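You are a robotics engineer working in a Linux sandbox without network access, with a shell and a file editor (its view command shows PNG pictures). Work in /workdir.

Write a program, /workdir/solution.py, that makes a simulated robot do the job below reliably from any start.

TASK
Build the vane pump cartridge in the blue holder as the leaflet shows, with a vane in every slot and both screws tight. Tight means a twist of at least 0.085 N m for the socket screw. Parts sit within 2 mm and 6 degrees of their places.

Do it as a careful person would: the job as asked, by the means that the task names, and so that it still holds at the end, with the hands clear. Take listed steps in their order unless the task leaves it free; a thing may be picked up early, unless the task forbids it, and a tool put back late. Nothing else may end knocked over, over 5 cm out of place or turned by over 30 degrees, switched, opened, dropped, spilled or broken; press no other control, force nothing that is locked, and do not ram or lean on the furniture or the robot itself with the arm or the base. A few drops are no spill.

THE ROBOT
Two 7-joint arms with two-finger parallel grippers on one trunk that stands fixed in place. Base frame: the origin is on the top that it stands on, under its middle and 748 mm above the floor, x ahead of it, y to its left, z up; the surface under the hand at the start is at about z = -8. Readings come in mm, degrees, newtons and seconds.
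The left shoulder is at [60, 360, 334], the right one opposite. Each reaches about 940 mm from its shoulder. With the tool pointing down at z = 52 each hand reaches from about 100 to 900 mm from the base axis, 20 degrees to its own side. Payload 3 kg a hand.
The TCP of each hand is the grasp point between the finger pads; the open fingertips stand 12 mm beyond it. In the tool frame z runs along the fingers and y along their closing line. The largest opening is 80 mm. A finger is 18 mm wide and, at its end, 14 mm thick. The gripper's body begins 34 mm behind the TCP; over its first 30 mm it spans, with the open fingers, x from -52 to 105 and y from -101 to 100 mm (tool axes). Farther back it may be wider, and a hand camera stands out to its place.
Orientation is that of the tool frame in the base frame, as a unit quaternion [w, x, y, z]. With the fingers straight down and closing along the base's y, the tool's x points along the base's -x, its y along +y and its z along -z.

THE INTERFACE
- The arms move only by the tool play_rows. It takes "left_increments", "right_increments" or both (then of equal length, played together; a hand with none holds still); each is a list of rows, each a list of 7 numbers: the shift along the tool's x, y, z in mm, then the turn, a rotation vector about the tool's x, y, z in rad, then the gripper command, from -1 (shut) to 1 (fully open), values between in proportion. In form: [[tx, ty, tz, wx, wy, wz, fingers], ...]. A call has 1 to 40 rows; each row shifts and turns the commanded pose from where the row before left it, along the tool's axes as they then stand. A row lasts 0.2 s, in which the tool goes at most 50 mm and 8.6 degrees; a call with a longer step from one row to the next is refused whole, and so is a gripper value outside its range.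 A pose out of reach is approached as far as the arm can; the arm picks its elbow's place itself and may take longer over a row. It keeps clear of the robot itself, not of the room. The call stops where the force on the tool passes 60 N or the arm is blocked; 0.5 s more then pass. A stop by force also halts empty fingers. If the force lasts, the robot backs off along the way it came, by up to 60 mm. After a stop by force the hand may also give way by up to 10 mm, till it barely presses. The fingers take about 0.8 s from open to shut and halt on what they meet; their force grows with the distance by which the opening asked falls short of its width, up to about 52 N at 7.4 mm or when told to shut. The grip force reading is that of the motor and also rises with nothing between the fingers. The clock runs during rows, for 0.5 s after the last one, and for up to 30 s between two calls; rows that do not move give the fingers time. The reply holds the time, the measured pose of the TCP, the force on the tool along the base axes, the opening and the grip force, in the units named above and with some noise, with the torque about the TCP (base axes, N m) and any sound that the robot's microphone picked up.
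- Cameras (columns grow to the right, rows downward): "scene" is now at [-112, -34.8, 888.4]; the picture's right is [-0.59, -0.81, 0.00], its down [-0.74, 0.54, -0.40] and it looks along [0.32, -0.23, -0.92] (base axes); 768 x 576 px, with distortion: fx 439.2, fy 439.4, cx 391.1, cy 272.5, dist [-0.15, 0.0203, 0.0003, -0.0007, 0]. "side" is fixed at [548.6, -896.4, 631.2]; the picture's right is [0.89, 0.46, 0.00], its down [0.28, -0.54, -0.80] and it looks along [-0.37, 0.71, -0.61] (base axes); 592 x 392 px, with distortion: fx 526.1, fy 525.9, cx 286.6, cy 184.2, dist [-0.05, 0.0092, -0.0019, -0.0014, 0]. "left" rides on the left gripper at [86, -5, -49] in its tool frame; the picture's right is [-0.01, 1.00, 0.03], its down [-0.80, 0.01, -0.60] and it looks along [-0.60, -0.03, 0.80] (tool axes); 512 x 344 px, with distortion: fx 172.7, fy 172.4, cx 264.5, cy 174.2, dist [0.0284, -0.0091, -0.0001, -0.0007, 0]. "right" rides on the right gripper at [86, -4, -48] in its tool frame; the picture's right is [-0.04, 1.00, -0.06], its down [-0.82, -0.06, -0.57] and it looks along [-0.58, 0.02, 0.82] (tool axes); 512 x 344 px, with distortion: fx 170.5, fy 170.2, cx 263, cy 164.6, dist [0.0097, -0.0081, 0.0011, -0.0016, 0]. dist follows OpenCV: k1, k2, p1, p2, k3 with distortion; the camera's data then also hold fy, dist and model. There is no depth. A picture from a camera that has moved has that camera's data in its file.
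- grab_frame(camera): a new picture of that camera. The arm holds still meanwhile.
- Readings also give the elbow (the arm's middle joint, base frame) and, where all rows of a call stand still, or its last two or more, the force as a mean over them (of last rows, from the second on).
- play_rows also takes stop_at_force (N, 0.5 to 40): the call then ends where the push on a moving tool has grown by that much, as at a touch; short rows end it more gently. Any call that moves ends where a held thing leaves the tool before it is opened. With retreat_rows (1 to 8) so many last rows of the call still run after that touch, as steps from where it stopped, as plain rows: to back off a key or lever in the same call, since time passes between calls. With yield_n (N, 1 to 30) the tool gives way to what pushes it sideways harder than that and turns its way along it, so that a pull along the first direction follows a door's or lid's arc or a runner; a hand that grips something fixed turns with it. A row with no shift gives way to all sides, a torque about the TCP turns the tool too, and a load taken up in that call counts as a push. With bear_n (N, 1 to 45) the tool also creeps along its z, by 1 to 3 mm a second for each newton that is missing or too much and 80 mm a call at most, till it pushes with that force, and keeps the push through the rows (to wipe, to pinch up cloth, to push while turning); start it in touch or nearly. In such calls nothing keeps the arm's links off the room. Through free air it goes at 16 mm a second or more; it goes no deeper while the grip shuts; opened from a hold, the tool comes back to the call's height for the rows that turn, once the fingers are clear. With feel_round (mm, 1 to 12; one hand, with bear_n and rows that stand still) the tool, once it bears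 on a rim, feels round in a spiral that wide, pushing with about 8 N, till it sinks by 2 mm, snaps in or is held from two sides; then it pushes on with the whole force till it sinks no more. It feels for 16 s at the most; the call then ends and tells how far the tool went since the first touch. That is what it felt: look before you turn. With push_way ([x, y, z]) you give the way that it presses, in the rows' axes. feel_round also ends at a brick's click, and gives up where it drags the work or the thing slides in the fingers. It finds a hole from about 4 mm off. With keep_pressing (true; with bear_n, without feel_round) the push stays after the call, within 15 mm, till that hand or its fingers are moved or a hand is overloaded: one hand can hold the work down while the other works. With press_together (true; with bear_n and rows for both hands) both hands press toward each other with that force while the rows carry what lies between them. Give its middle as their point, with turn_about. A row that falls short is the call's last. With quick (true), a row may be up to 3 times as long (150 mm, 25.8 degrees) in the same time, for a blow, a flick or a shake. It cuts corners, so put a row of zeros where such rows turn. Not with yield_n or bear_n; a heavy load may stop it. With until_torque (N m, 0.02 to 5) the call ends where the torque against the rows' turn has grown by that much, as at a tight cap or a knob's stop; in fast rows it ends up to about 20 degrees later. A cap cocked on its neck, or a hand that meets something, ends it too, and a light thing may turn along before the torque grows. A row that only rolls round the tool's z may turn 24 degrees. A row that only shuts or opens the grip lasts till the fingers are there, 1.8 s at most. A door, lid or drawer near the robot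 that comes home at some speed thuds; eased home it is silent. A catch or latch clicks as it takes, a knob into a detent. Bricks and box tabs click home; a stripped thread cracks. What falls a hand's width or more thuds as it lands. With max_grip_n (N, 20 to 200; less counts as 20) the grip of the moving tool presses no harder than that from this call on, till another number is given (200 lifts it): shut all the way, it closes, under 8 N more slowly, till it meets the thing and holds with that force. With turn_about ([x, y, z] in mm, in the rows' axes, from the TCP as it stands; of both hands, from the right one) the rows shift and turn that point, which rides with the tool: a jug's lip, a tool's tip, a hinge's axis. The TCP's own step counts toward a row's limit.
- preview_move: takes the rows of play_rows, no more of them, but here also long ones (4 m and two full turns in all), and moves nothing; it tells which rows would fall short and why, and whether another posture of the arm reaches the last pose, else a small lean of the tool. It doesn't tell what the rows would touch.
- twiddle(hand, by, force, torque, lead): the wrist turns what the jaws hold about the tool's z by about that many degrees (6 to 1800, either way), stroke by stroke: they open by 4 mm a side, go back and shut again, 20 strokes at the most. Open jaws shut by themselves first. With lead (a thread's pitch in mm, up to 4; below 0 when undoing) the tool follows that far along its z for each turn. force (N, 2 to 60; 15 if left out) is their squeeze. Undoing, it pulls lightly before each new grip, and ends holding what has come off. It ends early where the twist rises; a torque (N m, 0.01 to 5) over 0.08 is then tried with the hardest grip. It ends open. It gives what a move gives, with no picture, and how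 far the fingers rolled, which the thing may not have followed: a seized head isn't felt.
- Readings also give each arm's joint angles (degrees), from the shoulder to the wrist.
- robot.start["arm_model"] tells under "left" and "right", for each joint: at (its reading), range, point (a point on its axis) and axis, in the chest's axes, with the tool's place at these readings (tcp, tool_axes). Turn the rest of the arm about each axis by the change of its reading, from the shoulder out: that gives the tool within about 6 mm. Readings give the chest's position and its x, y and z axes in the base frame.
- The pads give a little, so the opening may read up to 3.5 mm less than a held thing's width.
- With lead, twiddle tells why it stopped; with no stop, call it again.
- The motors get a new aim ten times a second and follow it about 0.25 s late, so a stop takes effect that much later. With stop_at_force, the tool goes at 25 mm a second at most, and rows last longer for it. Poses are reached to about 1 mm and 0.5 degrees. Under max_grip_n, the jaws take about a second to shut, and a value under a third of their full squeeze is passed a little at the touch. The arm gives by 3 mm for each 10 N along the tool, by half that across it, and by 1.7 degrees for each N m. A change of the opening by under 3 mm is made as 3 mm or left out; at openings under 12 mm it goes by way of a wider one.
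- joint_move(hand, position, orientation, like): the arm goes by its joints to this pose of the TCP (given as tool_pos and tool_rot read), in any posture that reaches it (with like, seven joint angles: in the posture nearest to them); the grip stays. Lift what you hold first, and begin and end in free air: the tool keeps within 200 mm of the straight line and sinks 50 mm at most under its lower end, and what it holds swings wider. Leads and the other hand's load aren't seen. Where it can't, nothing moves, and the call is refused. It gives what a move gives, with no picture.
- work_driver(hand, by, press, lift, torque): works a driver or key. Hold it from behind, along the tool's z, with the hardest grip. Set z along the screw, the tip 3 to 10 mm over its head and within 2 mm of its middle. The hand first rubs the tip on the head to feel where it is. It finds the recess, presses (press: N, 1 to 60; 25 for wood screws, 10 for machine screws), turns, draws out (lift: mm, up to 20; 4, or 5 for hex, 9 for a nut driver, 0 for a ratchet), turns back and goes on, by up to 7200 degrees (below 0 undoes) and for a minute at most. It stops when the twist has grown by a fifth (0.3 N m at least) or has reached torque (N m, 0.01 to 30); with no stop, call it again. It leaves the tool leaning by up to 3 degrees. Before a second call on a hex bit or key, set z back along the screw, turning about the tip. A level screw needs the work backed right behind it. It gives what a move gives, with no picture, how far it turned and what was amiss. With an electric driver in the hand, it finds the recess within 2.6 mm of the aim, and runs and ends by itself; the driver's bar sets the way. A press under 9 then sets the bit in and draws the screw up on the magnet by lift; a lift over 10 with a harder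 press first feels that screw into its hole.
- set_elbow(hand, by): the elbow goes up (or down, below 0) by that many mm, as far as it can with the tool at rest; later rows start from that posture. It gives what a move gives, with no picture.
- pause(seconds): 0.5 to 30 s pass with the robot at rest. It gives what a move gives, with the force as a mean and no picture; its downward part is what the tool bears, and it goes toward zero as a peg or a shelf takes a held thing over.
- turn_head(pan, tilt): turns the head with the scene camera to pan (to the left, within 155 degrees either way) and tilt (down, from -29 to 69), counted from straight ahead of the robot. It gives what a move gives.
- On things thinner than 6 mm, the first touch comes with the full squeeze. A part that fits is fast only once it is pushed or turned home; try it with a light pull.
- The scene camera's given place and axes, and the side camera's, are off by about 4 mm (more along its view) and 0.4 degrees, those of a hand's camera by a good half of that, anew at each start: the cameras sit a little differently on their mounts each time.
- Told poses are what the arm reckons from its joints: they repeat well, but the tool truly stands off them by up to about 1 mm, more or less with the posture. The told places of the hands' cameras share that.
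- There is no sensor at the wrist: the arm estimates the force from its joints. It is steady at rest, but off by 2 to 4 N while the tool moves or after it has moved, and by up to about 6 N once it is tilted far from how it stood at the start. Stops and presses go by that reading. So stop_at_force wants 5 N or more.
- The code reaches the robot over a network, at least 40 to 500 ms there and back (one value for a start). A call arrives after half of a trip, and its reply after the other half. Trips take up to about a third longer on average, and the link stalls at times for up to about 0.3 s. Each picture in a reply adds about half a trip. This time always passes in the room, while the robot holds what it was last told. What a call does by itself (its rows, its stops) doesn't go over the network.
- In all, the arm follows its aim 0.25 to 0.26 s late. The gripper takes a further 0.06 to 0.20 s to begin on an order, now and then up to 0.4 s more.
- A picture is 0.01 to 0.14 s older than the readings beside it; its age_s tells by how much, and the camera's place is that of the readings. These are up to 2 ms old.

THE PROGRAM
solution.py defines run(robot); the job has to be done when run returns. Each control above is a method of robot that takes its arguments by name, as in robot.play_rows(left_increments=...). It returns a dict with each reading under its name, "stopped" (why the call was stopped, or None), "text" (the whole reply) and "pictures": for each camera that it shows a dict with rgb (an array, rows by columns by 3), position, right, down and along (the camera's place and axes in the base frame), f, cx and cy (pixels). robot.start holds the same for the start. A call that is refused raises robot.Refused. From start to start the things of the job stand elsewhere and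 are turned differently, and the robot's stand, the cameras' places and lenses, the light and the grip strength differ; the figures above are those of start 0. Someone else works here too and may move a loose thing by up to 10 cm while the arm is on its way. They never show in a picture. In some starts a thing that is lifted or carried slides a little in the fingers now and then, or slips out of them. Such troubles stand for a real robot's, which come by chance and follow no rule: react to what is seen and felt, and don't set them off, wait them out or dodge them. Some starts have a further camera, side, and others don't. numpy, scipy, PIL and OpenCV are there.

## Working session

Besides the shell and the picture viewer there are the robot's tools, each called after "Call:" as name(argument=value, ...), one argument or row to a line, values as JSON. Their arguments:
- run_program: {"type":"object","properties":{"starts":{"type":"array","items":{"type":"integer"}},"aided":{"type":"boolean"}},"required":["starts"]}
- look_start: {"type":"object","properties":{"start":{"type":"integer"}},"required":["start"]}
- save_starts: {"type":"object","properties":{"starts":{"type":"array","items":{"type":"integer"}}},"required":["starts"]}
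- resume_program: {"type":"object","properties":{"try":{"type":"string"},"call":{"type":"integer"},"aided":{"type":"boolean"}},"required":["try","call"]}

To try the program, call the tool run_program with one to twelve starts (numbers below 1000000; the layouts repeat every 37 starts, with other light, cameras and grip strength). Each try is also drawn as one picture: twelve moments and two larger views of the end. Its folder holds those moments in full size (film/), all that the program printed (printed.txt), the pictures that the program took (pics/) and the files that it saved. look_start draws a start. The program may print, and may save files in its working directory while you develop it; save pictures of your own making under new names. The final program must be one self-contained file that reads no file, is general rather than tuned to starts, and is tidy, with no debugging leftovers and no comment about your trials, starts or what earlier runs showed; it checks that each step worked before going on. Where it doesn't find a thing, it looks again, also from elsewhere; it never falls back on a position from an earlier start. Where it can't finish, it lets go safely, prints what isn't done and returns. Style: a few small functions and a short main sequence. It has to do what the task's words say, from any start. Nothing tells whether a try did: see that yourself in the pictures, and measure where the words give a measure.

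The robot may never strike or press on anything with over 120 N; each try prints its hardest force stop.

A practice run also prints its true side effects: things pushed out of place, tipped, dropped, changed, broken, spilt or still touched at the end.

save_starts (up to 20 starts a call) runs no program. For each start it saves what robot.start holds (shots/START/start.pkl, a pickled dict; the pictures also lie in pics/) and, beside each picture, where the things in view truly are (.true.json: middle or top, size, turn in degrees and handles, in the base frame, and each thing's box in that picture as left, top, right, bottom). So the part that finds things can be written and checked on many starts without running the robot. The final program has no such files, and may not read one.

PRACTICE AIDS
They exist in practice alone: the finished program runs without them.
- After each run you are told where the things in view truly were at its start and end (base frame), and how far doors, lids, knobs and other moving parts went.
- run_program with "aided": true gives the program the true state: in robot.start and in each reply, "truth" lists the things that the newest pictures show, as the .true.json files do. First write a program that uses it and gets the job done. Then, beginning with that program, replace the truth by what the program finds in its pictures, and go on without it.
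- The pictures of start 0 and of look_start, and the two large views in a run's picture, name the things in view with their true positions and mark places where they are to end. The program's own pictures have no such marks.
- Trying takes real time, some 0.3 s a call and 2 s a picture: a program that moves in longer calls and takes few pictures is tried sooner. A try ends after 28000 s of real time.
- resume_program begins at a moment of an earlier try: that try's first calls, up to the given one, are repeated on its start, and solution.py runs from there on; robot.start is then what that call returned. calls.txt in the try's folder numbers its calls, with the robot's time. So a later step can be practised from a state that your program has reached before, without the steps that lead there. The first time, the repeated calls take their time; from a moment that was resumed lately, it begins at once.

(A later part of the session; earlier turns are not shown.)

View /workdir/runs/047_start50/film.png

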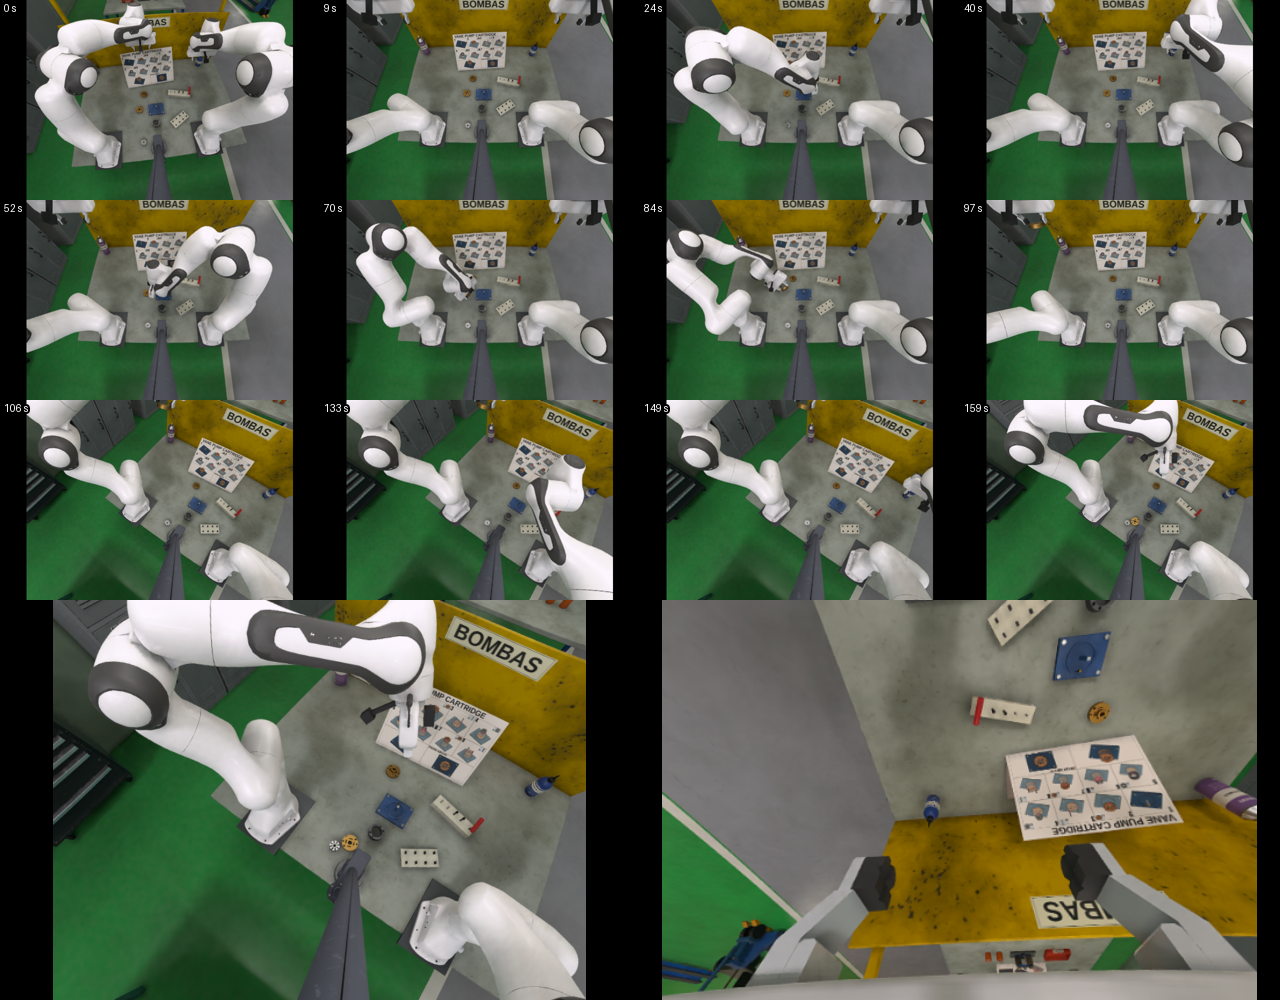

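```bash
cd /workdir && wc -l src/*.py dev/tail.py && cat dev/mk.sh
```

```text
  379 src/a_vision.py
  171 src/b_arm.py
  225 src/c_bench.py
  288 src/d_find.py
  631 src/e_job.py
  114 dev/tail.py
 1808 total
#!/bin/bash
cd /workdir; cat src/[a-z]_*.py > solution.py; [ "$1" = final ] || cat dev/tail.py $1 >> solution.py; python3 -c "import ast;ast.parse(open('solution.py').read())"; wc -l solution.py
```

```bash
cd /workdir && cat src/a_vision.py src/b_arm.py
```

```text
"""Builds the vane pump cartridge in the blue holder.

Units are mm, degrees and newtons. A pose is a 4x4 matrix in the base frame. A thing's frame lies in the middle of
its foot. A hand's frame lies in its TCP, with z up the wrist and x away from its camera.
"""
from collections import namedtuple
from contextlib import suppress
from itertools import islice, product

import cv2
import numpy as np
from scipy import fft, ndimage, optimize, spatial
from scipy.spatial.transform import Rotation


class Trouble(Exception):
    """A step did not work."""


class OutOfReach(Trouble):
    """An arm does not get to a pose."""


class Missing(Trouble):
    """A thing is not where it was last seen."""


class Slipped(Trouble):
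    """A part has fallen out of the fingers."""


# ---------------------------------------------------------------- poses

def frame(x=0.0, y=0.0, z=0.0, yaw=0.0, pitch=0.0, roll=0.0):
    pose = np.eye(4)
    pose[:3, :3] = Rotation.from_euler("ZYX", [yaw, pitch, roll], degrees=True).as_matrix()
    pose[:3, 3] = x, y, z
    return pose


def numbers(pose):
    """The six arguments of frame() that give this pose."""
    return np.r_[pose[:3, 3], Rotation.from_matrix(pose[:3, :3]).as_euler("ZYX", degrees=True)]


def carry(pose, points):
    return np.asarray(points, float) @ pose[:3, :3].T + pose[:3, 3]


def raised(pose, height):
    return frame(z=height) @ pose


def at_height(pose, z):
    return raised(pose, z - pose[2, 3])


def rise(pose, other):
    return pose[2, 3] - other[2, 3]


def upright(pose):
    return frame(*numbers(pose)[:4])


def distance(pose, other):
    return length((pose - other)[:3, 3])


def wrap(angle, period=360.0):
    return (angle + period / 2) % period - period / 2


def polar(radius, angle):
    return np.stack([radius * np.cos(np.radians(angle)), radius * np.sin(np.radians(angle))], -1)


def unit(vectors):
    return vectors / np.linalg.norm(vectors, axis=-1, keepdims=True)


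inverse, length = np.linalg.inv, np.linalg.norm


# ---------------------------------------------------------------- how the things look

# An outline's inside differs from its outside in a picture layer (0 brightness, 1 red minus blue), with a sign.
LIGHT, DARK, EITHER, WARM, BLUE = (0, 1), (0, -1), (0, 0), (1, 1), (1, -1)


def outline(corners, look, top, foot=None, spacing=2.0):
    """Edge points along a line that has the inside on its left. With a foot, they are the silhouette of a wall.

    Columns: x, y, outward normal (2), foot, top, layer, sign.
    """
    rows = []
    for a, b in zip(np.array(corners[:-1], float), np.array(corners[1:], float)):
        count = max(1, round(length(b - a) / spacing))
        dx, dy = unit(b - a)
        rows += [[*(a + (b - a) * (i + 1) / (count + 1)), dy, -dx, foot or top, top, *look] for i in range(count)]
    return np.array(rows)


def circle(radius, centre=(0, 0)):
    return polar(radius, np.linspace(0, 360, 11 + int(2 * radius))) + centre


def oblong(width, depth, centre=(0, 0)):
    return np.array([[-1, -1], [1, -1], [1, 1], [-1, 1], [-1, -1]]) * [width / 2, depth / 2] + centre


def turned(corners, angle):
    return np.array(corners) @ frame(yaw=angle)[:2, :2].T


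SCREW_HOLES, DOWEL_HOLES = polar(24.7, np.array([0, 180])), polar(25.35, np.array([43, 223]))
SLOT_ANGLES = 22.5 + 45 * np.arange(8)
VANE_SEATS = [(x, y) for y in (-18, 18) for x in (-54, -18, 18, 54)]
ROUNDS = {"port plate": (30, 14, True), "pressure plate": (30, 12, True), "cam ring": (30, 24, False),
          "rotor": (18.5, 24, False)}  # radius, the rim's width, whether it is of brass
PIN_SEATS = {"dowel 1": -72, "dowel 2": -38, "screw 1": -4, "screw 2": 30, "key": 76}


def bolt_holes(z):
    return [outline(circle(radius, centre), DARK, z)
            for radius, centres in ((3.15, SCREW_HOLES), (2.65, DOWEL_HOLES)) for centre in centres]


def ports(z):
    sweep = np.linspace(-19, 19, 6)
    return [outline(polar(radius, middle + way * sweep), DARK, z)
            for middle in (45, 135, 225, 315) for radius, way in ((17.15, 1), (13.85, -1))]


EDGES = {name: np.vstack(parts) for name, parts in {
    "holder": [outline(oblong(123.9, 95.8), BLUE, 10.8, spacing=3), outline(circle(31.6), DARK, 16.4)[::2],
               outline(circle(37.55), LIGHT, 16.4)[::2]],
    "vane block": [outline(oblong(140, 66), LIGHT, 14, spacing=3),
                   *[outline(oblong(4, 10.8, seat), DARK, 27, 14, 3) for seat in VANE_SEATS]],
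    "pin block": [outline(oblong(186, 50), LIGHT, 27, spacing=3),
                  *[outline(circle(3.1, (x, 0)), DARK, 27)[::2] for x in PIN_SEATS.values()]],
    "port plate": [outline(circle(30), WARM, 13.3, 1.5), outline(circle(7), DARK, 13), *bolt_holes(13), *ports(13)],
    "pressure plate": [outline(circle(30), WARM, 11.2, 1.5), outline(circle(7), DARK, 25), *bolt_holes(10.9),
                       *ports(11)],
    "cam ring": [outline(circle(30), EITHER, 23.2), outline(circle(21) * [0.929, 1.062], DARK, 23),
                 *bolt_holes(23.2)],
    "rotor": [outline(oblong(9.55, 9.55), DARK, 23),
              *[outline(turned([(18, 1.9), (8.3, 1.9), (8.3, -1.9), (18, -1.9)], a), DARK, 23.2) for a in SLOT_ANGLES],
              *[outline(polar(18.2, a + np.linspace(9, 36, 4)), EITHER, 23.2) for a in SLOT_ANGLES]],
    "vane": [outline(oblong(10, 3), DARK, 23.5, 0.1, 0.7)],
    "flat vane": [outline(oblong(23.5, 10), DARK, 3.5, 1)],
    "vane on edge": [outline(oblong(23.5, 3), DARK, 10, 0.1, 1)],
    "lying dowel": [outline(oblong(44, 3.6), LIGHT, 4.5, 3.5, 1.5)],
    "lying screw": [outline([(19, 2.6), (-25.5, 2.6), (-25.5, -2.6), (19, -2.6)], DARK, 5, 3),
                    outline([(19.5, -3), *oblong(6, 10, (22.5, 0))[:4], (19.5, 3)], DARK, 6.5, 3.5, 0.7)],
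    "lying key": [outline([(25, 2.7), (-42, 2.7), (-42, -2.7), (25, -2.7)], DARK, 6, 4),
                  outline(oblong(17, 72, (33.5, 0)), WARM, 12, 5)],
}.items()}
EDGES |= {"upturned " + name: EDGES[name] * [1, -1, 1, -1, 1, 1, 1, 1] for name in ("port plate", "cam ring")}
EDGES["upturned pressure plate"] = EDGES["upturned port plate"] + [0, 0, 0, 0, 13, 12, 0, 0]
ON_TABLE = list(EDGES)[:7]  # what stands on the table at the start

# The turn after which the edges repeat, and a warm and a less warm spot that tell the two half turns apart.
PERIODS = dict.fromkeys(EDGES, 180) | {"rotor": 90, "lying screw": 360, "lying key": 360}
MARKS = {"holder": [(0, 29.4, 18), (0, -29.4, 18)], "port plate": [(0, -28.3, 13.5), (0, 28.3, 13.5)],
         "upturned port plate": [(0, 28.3, 13.5), (0, -28.3, 13.5)], "pin block": [(76, 0, 82), (-76, 0, 82)]}

PAD_FACE = frame(x=-11, yaw=-90, roll=90)  # the plane of the pads' sides that the hand camera sees


def pad_edges(width):
    """The outer and lower edges of both pads, in PAD_FACE."""
    inner, outer = width / 2, width / 2 + 8
    return np.vstack([outline([(-outer, 7), (-outer, -7.6), (-inner, -7.6)], DARK, 0, spacing=1),
                      outline([(inner, -7.6), (outer, -7.6), (outer, 7)], DARK, 0, spacing=1)])


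LEAFLET_UP = np.array([0, 0.335, 0.632])  # from the sheet's foot to its top, in sheet widths


# ---------------------------------------------------------------- vision

class View:
    """A picture with its camera. The camera's frame has x to the right, y down and z along the view."""

    def __init__(self, picture):
        self.camera = np.eye(4)
        self.camera[:3] = np.transpose([picture[key] for key in ("right", "down", "along", "position")])
        self.focal = np.array([picture["f"], picture.get("fy", picture["f"])])
        self.middle = np.array([picture["cx"], picture["cy"]])
        self.distortion = picture.get("dist", np.zeros(5))
        rgb = picture["rgb"].astype(np.float32)
        plain = np.ptp(rgb, axis=2) < 0.3 * rgb.max(2)
        rgb /= np.median(rgb[plain], axis=0)
        self.layers = np.array([rgb.mean(2), rgb[..., 0] - rgb[..., 2]])
        self.blank_out([])

    def project(self, points, camera=None):
        local = carry(inverse(self.camera if camera is None else camera), points)
        x, y = np.moveaxis(np.clip(local[..., :2] / np.maximum(local[..., 2:], 1), -5, 5), -1, 0)
        k1, k2, p1, p2, k3 = self.distortion
        r2 = np.minimum(x * x + y * y, 3)
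        gain = 1 + r2 * (k1 + r2 * (k2 + r2 * k3))
        bent = [x * gain + 2 * p1 * x * y + p2 * (r2 + 2 * x * x), y * gain + 2 * p2 * x * y + p1 * (r2 + 2 * y * y)]
        return np.stack(bent, -1) * self.focal + self.middle

    def blank_out(self, bodies):
        """From now on, ignores the picture's border and all that these convex bodies of points cover."""
        self.mask = np.pad(np.ones(np.subtract(self.layers[0].shape, 8), np.float32), 4)
        for body in filter(len, bodies):
            hull = cv2.convexHull(self.project(body).round().astype(np.int32))
            cv2.fillConvexPoly(self.mask, hull, 0)
            cv2.polylines(self.mask, [hull], True, 0, 4)

    def shows(self, pixels):
        return sample(self.mask, pixels) > 0.5


def sample(image, pixels):
    return ndimage.map_coordinates(image, [pixels[..., 1], pixels[..., 0]], order=1, mode="nearest")


def slope_fields(view, grid):
    """A picture's slopes on a level grid, for each layer and for edges of either sign, and where it shows the grid."""
    pixels, slopes = view.project(grid), []
    for layer in view.layers:
        flat = sample(layer, pixels)
        slope = ndimage.gaussian_filter(flat, 0.9, (1, 0)) + 1j * ndimage.gaussian_filter(flat, 0.9, (0, 1))
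        slopes.append(slope / (abs(slope) + 0.04))
    return view.shows(pixels) * np.array([*slopes, slopes[0] ** 2 / (abs(slopes[0]) + 1e-6), np.ones_like(flat)])


def sweep(views, name, guess, half, step, turn=180, allowed=None):
    """Tries every place within `half` and every turn within `turn` of a guess. Gives the best score and pose."""
    edges, centre, turn = EDGES[name], guess[:3, 3], min(turn, PERIODS[name] / 2)
    level = np.median(edges[:, 5])
    edges = edges[(edges[:, 4] < level + 7) & (edges[:, 5] > level - 7)]
    size = fft.next_fast_len(int(2 * (half + abs(edges[:, :2]).max()) / step))
    offsets = (np.arange(size) - size // 2) * step
    grid = np.stack(np.meshgrid(offsets, offsets, [level], indexing="ij"), -1)[:, :, 0] + centre
    fields = sum(slope_fields(view, grid) for view in views).astype(np.complex64)
    spectra = fft.fft2(fields[:3] / np.maximum(fields[3].real, 0.7 * len(views)))
    inside = (abs(grid - centre)[..., :2] <= half).all(-1) & (True if allowed is None else allowed(grid))
    kinds, signs = np.where(edges[:, 7] == 0, 2, edges[:, 6]).astype(int), edges[:, 7]
    best = 0.0, guess
    for yaw in numbers(guess)[3] + np.arange(-turn, turn, np.degrees(1.3 * step / abs(edges[:, :2]).max())):
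        cells = np.round(turned(edges[:, :2], yaw) / step).astype(int)
        normals = turned(edges[:, 2:4], yaw) @ [1, 1j]
        kernel = np.zeros_like(spectra)
        np.add.at(kernel, (kinds, *cells.T), np.where(signs == 0, normals ** 2, -signs * normals))
        scores = inside * fft.ifft2((spectra * fft.fft2(kernel).conj()).sum(0)).real / len(edges)
        if scores.max() > best[0]:
            best = scores.max(), frame(*grid.reshape(-1, 3)[scores.argmax(), :2], centre[2], yaw)
    return best


def right_way_round(views, name, pose):
    if name not in MARKS:
        return pose
    warm, other = sum(sample(ndimage.gaussian_filter(view.layers[1], 1), view.project(carry(pose, MARKS[name])))
                      for view in views)
    return pose if warm > other else pose @ frame(yaw=180)


def match_edges(view, camera, edges, pose, reach):
    """Looks across each edge point, `reach` pixels to each side. Gives points, normals, pixels found, weights."""
    eye = carry(inverse(pose), camera[:3, 3])
    facing = ((eye[:2] - edges[:, :2]) * edges[:, 2:4]).sum(1) > 0
    points = np.c_[edges[:, :2], np.where(facing, edges[:, 4], edges[:, 5])]
    pixels = view.project(carry(pose, points), camera)
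    along = unit(view.project(carry(pose, points + 0.1 * edges[:, [3, 2, 2]] * [-1, 1, 0]), camera) - pixels + 1e-9)
    normals = along[:, ::-1] * [-1, 1]
    steps = np.arange(-reach - 2, reach + 2.01, 0.125)
    across = pixels[:, None] + steps[:, None] * normals[:, None]
    profiles = [sum(sample(layer, across + shift * along[:, None]) for shift in (-0.8, 0, 0.8)) / 3
                for layer in view.layers]
    fall = -8 * ndimage.gaussian_filter1d(np.where(edges[:, 6:7], *profiles[::-1]), 4, order=1, mode="nearest")
    fall = np.where(edges[:, 7:] == 0, abs(fall), fall * edges[:, 7:])
    peaks = (fall == ndimage.maximum_filter1d(fall, 3)) * (abs(steps) <= reach) * np.maximum(fall, 0)
    best = (peaks * np.exp(-0.5 * (steps / reach) ** 2)).argmax(1)
    strength = peaks[np.arange(len(best)), best] * view.shows(pixels)
    return points, normals, pixels + steps[best, None] * normals, strength / (strength + 0.04)


def adjust(sights, stiffness, reaches):
    """Finds the values for which sights(values), a list of (view, camera, edges, pose), fits the pictures best.

    Each value is drawn toward zero by its stiffness. Also gives the support: how well the edges in view were found,
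    from 0 to 1, in the worse of the thing's two directions.
    """
    def misses(state):
        values, swell = state[:-6], state[-6:]  # blur lets each kind of outline swell by its own amount
        return np.concatenate([stiffness * values, swell] + [
            weights * (((view.project(carry(pose, points), camera) - found) * normals).sum(1)
                       + swell[(3 * edges[:, 6] + edges[:, 7] + 1).astype(int)])
            for (view, camera, edges, pose), (points, normals, found, weights) in zip(sights(values), matches)])

    best = np.zeros(len(stiffness) + 6)
    for reach in reaches:
        seen = sights(best[:-6])
        matches = [match_edges(*sight, reach) for sight in seen]
        best = optimize.least_squares(misses, best, loss="soft_l1", f_scale=reach / 8).x
    facing = np.vstack([edges[:, 2:4] ** 2 for _, _, edges, _ in seen])
    shown = np.concatenate([sight[0].shows(match[2]) for sight, match in zip(seen, matches)])
    found = np.concatenate([match[3] for match in matches])
    return best[:-6], min(found @ facing / np.maximum(shown @ facing, 0.3 * facing.sum(0)))


def fit(views, edges, pose, free=(0, 1, 3), reaches=(4, 2, 1.5)):
    """Fits the `free` ones of a pose's six numbers to the pictures. Gives the pose and the edges' support."""
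    def changed(values):
        return pose @ frame(*values @ np.eye(6)[list(free)])

    best, support = adjust(lambda values: [(view, view.camera, edges, changed(values)) for view in views],
                           [0.02] * len(free), reaches)
    return changed(best), support


def evidence(views, edges, pose):
    """How clearly the fainter half of a thing's edges is seen, each in its two best pictures, from 0 to 1."""
    strengths = np.sort([match_edges(view, view.camera, edges, pose, 1)[3] for view in views], axis=0)[-2:].mean(0)
    return np.sort(strengths)[:len(edges) // 2].mean()


def evolve(cost, bounds, crowd, seed=0):
    """Searches within bounds for the values with the least cost, trying a whole crowd of them at a time."""
    return optimize.differential_evolution(cost, bounds, strategy="rand1bin", popsize=crowd, maxiter=150, tol=1e-3,
                                           seed=seed, polish=False, vectorized=True, updating="deferred")


def find_wheel(views, part, place, half):
    """Finds a round part that leans or stands on its rim, by its silhouette. Gives the score and the pose."""
    radius, width, brass = ROUNDS[part]
    spokes = np.array([(x, y, end) for x, y in polar(1, np.arange(0, 360, 20)) for end in (-1, 1)])
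    rims = spokes * [radius, radius, width / 2]

    def poses(trials):
        x, y, z, yaw, tilt = trials.reshape(5, -1)
        middles = np.c_[x, y, z + polar(1, tilt) @ [width / 2, radius]] + place
        return Rotation.from_euler("ZY", np.c_[yaw, tilt], degrees=True).as_matrix(), middles[:, None]

    def faintness(trials):
        (axes, middles), scores = poses(trials), []
        for view in views:
            facing = ((view.camera[:3, 3] - middles) @ axes - rims) * spokes
            inner, outer = (view.project((rims + d * spokes) @ axes.transpose(0, 2, 1) + middles) for d in (-1.5, 1.5))
            edge = (facing[..., :2].sum(-1) * facing[..., 2] < 0) & view.shows(outer)
            step = sum(abs(sample(layer, inner) - sample(layer, outer)) for layer in view.layers)
            right_tint = np.digitize(sample(view.layers[1], inner), (-0.15, 0.15)) == 1 + brass
            scores.append([(edge * right_tint * step / (step + 0.12)).sum(1), edge.sum(1)])
        total, count = np.sum(scores, 0)
        return -total / np.maximum(count, 12 * len(views))

    best = evolve(faintness, [(-half, half), (-half, half), (-2, 18), (-200, 200), (30, 90)], 100)
    return -best.fun, frame(*poses(best.x)[1].ravel(), *best.x[3:]) @ frame(z=-width / 2)


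def find_leaflet(view, table):
    """Matches the sheet's pattern of drawings. Gives the pose of the middle of its foot, and points all over it."""
    u, v = np.mgrid[-0.56:0.57:0.04, -0.06:1.1:0.055].reshape(2, -1)
    drawings = [(-0.36, 0.755, 1), (-0.243, 0.165, 1), (0.24, 0.15, 1), (-0.36, 0.43, 0.6),
                *product((-0.12, 0.12, 0.36), (0.43, 0.72), (0.55,))]
    ink = sum(dark * np.exp(-((u - a) ** 2 / 0.01 + (v - b) ** 2 / 0.012) ** 2) for a, b, dark in drawings)
    pattern = np.where((abs(u) < 0.5) & (abs(v - 0.5) < 0.5), 1 - ink, 0.6)
    sheet = np.outer(u, [1, 0, 0]) + np.outer(v, LEAFLET_UP)
    image = ndimage.gaussian_filter(view.layers[0], 2.5)

    def mismatch(trials):
        x, y, yaw, width = trials[..., None]
        flat = x + 1j * y + width * (sheet[:, :2] @ [1, 1j]) * np.exp(1j * np.radians(yaw))
        seen = sample(image, view.project(np.stack([flat.real, flat.imag, table + width * sheet[:, 2]], -1)))
        return -unit(seen - seen.mean(-1, keepdims=True) + 1e-9) @ unit(pattern - pattern.mean())

    for seed in range(6):
        best = evolve(mismatch, [(250, 750), (-400, 400), (-135, 0), (370, 460)], 40, seed)
        if best.fun < -0.65:
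            foot = frame(*best.x[:2], table, best.x[2])
            return foot, carry(foot, best.x[3] * sheet[(abs(u) < 0.54) & (abs(v - 0.52) < 0.54)])
    return None, sheet[:0]


# ---------------------------------------------------------------- arms

TOOL = frame(pitch=180)  # the tool frame of the interface, in the hand's frame
WRIST = frame(z=207)
ROOM = 12  # how much wider than a part the fingers open


class Arm:
    """One arm with its hand and camera. With the wrist flipped, it reaches in close to its own base."""

    def __init__(self, robot, name):
        self.robot, self.name = robot, name
        self.side = 1 if name == "right" else -1
        self.shoulder = np.add(robot.start["arm_model"][name]["point"][1], robot.start["chest position"])
        self.ready = frame(380, -300, 400) if name == "right" else frame(250, 90, 400)
        self.opening, self.flipped, self.parked = 80.0, False, False
        self.load, self.hold = None, 0.0
        self.correction = np.eye(4)
        self.note(robot.start)
        self.mount = inverse(self.pose) @ View(robot.start["pictures"][name]).camera

    def note(self, reply):
        """Takes the readings from a reply, and sees that the load is still held."""
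        self.pose = frame(*reply[self.name + "_tool_pos"])
        self.pose[:3, :3] = Rotation.from_quat(np.roll(reply[self.name + "_tool_rot"], -1)).as_matrix() @ TOOL[:3, :3]
        self.width, self.force, self.joints, self.elbow = (
            reply[f"{self.name}_{key}"] for key in ("width", "force", "joint angles", "elbow"))
        if self.load and (self.width < 0.5 * self.hold or "left the tool" in str(reply.get("stopped"))):
            thing, self.load = self.load, None
            thing.lose()
            raise Slipped(f"the {thing.kind} slipped out of the fingers")
        return reply

    def rows(self, path, step, turn):
        rows, here = [], self.pose
        for goal in path:
            change = inverse(here @ TOOL) @ goal @ TOOL
            shift, twist = change[:3, 3], Rotation.from_matrix(change[:3, :3]).as_rotvec()
            count = int(max(length(shift) / step, np.degrees(length(twist)) / turn)) + 1
            rows += [[*Rotation.from_rotvec(-twist * i / count).apply(shift / count), *(twist / count),
                      min(self.opening / 40 - 1, 1)] for i in range(count)]
            here = goal
        return np.array(rows).tolist()

    def reaches(self, path):
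        rows = self.rows(path[::-1 - len(path) // 36][::-1], 1000, 90)
        return "every row is in reach" in self.robot.preview_move(**{self.name + "_increments": rows})["text"]

    def move(self, *path, step=35.0, **options):
        """Goes through the poses. Tells whether it got through without a stop."""
        rows = self.rows(path, step, 8.4)
        for first in range(0, len(rows), 40):
            reply = self.note(self.robot.play_rows(**{self.name + "_increments": rows[first:first + 40]}, **options))
            if reply["stopped"]:
                return False
        return True

    def touch(self, pose, force=8):
        """Goes slowly toward a pose. Tells whether it met something."""
        return not self.move(pose, step=3, stop_at_force=force)

    def settle(self, pose, within, below=0.0):
        """Nudges the hand till the point so far below its TCP stands right. The joints stick, so it takes tries."""
        for _ in range(6):
            miss = carry(pose - self.pose, [0, 0, -below])
            if length(miss[:2]) < within and abs(miss[2]) < max(within, 0.8) or length(self.force) > 14:
                return
            self.move(frame(*0.8 * miss) @ self.pose)
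            within *= 1.15
        if length(miss) > within + 3:
            raise OutOfReach(f"the {self.name} hand falls short of {pose[:3, 3].round()}")

    def set_fingers(self, opening):
        self.opening = opening
        self.move(*[self.pose] * 3)

    def grasp(self, thing, width):
        self.set_fingers(0)
        if not (1 < self.width < width + 5 if thing.lost_at else max(1, width - 2.3) < self.width < width + 1.1):
            found = self.width
            self.set_fingers(max(found, width) + ROOM)
            raise Missing(f"the fingers closed to {found} mm on the {thing.kind}")
        seat = inverse(self.pose) @ thing.pose
        seat[1, 3] = 0
        self.load, self.hold = thing, self.width
        thing.parent, thing.seat, thing.lost_at, thing.misses = self, seat, None, []

    def release(self):
        self.load = None
        self.set_fingers(self.hold + ROOM - 1)

    def look(self):
        view = View(self.robot.grab_frame(camera=self.name)["pictures"][self.name])
        view.hand, view.width = view.camera @ inverse(self.mount), self.width
        view.camera = view.camera @ self.correction
        return view

    def links(self):
        """Points round the upper arm and round the forearm."""
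        ball = 140 * unit([corner for corner in product((-1, 0, 1), repeat=3) if any(corner)])
        return [np.vstack([ball + self.elbow, ball + end]) for end in (self.shoulder, (self.pose @ WRIST)[:3, 3])]

    def bearing(self, pose, flipped):
        """A pose as seen from the shoulder: azimuth, radius, height, the hand's roll, pitch and lean."""
        x, y, z, yaw, pitch, lean = numbers(frame(*-self.shoulder[:2]) @ pose)
        azimuth, middle = np.degrees(np.arctan2(y, x)), 180 if flipped else 55
        return np.array([azimuth, np.hypot(x, y), z, wrap(self.side * (yaw - azimuth) - middle), pitch, lean])

    def at(self, azimuth, radius, z, roll, pitch=0.0, lean=0.0):
        yaw = azimuth + self.side * (roll + (180 if self.flipped else 55))
        return frame(*(self.shoulder[:2] + polar(radius, azimuth)), z, yaw, pitch, lean)

    def slack(self, pose, flipped):
        """How far a pose lies within the arm's reach, in mm or degrees."""
        azimuth, radius, z, roll = self.bearing(pose @ WRIST, flipped)[:4]
        span = np.hypot(radius + (60 if flipped else -80), z - self.shoulder[2])
        flipped_room = min(572 - z - 0.86 * radius, 4000 * (pose[2, 2] - 0.98)) if flipped else np.inf
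        off_mast = length(polar(min(radius, 360), min(self.side * azimuth, 108)) - [-120, 360]) - 70
        return min(span - 200, 712 - span, 135 - abs(roll), 150 - abs(azimuth), flipped_room, off_mast)

    def path(self, corners):
        """The poses of a path that goes round the shoulder from bearing to bearing."""
        path = []
        for a, b in zip(corners, corners[1:]):
            azimuth, radius, z, roll, pitch, lean = b - a
            way = length([np.radians(azimuth) * max(a[1], b[1]), radius, z])
            count = int(np.ceil(max(way / 33, length([azimuth + self.side * roll, pitch, lean]) / 7.8) - 0.02))
            path += [self.at(*(a + (b - a) * (i + 1) / count)) for i in range(count)]
        return path

    def take_posture(self, pose, like):
        orientation = np.roll(Rotation.from_matrix((pose @ TOOL)[:3, :3]).as_quat(), 1)
        self.note(self.robot.joint_move(hand=self.name, position=pose[:3, 3].tolist(),
                                        orientation=orientation.tolist(), like=like))

    def flip_poses(self):
        return [self.at(-100, *rest) for rest in
                ([(210, 130, -110), (240, 110, -90), (230, 150, -90), (200, 110, -70), (220, 130, -50)] if self.flipped
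                 else [(340, 200, 35), (330, 150, 35), (400, 200, 35), (360, 150, 0), (360, 220, 70)])]

    def flip(self):
        """Flips the wrist over, beside the robot. The hand has to be empty and to stand at a flip pose."""
        self.flipped = not self.flipped
        for pose in self.flip_poses():
            with suppress(self.robot.Refused):
                return self.take_posture(pose, [-112, 0, 0, 158, -145, -20, 55] if self.flipped
                                         else [-100, -20, 0, 165, 0, 40, -90])
        self.flipped = not self.flipped
        raise Trouble("the wrist does not flip")

    def twisted(self):
        """Whether the elbow has swung far out, as it does over many moves."""
        return abs(self.joints[2]) > 35 or abs(self.joints[0] - self.bearing(self.pose, False)[0] * self.side) > 60

    def unwind(self):
        """Brings the elbow back up. The hand has to stand at its ready pose."""
        with suppress(self.robot.Refused):
            self.take_posture(self.ready, [10, -45, 0, 146, 0, 77, 10] if self.side > 0
                              else [55, -42, 0, 146, 0, 76, 55])

    def park(self):
        """Lifts the hand out of the way of the other arm and of the scene camera."""
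        over = [at_height(self.ready, 620)] if self.side < 0 else []
        self.move(at_height(self.pose, max(400, self.pose[2, 3])), *over, frame(330, -330 * self.side, 620), step=48)
        self.parked = True

    def unpark(self):
        self.move(at_height(self.ready, 620), self.ready, step=48)
        self.parked = False
```

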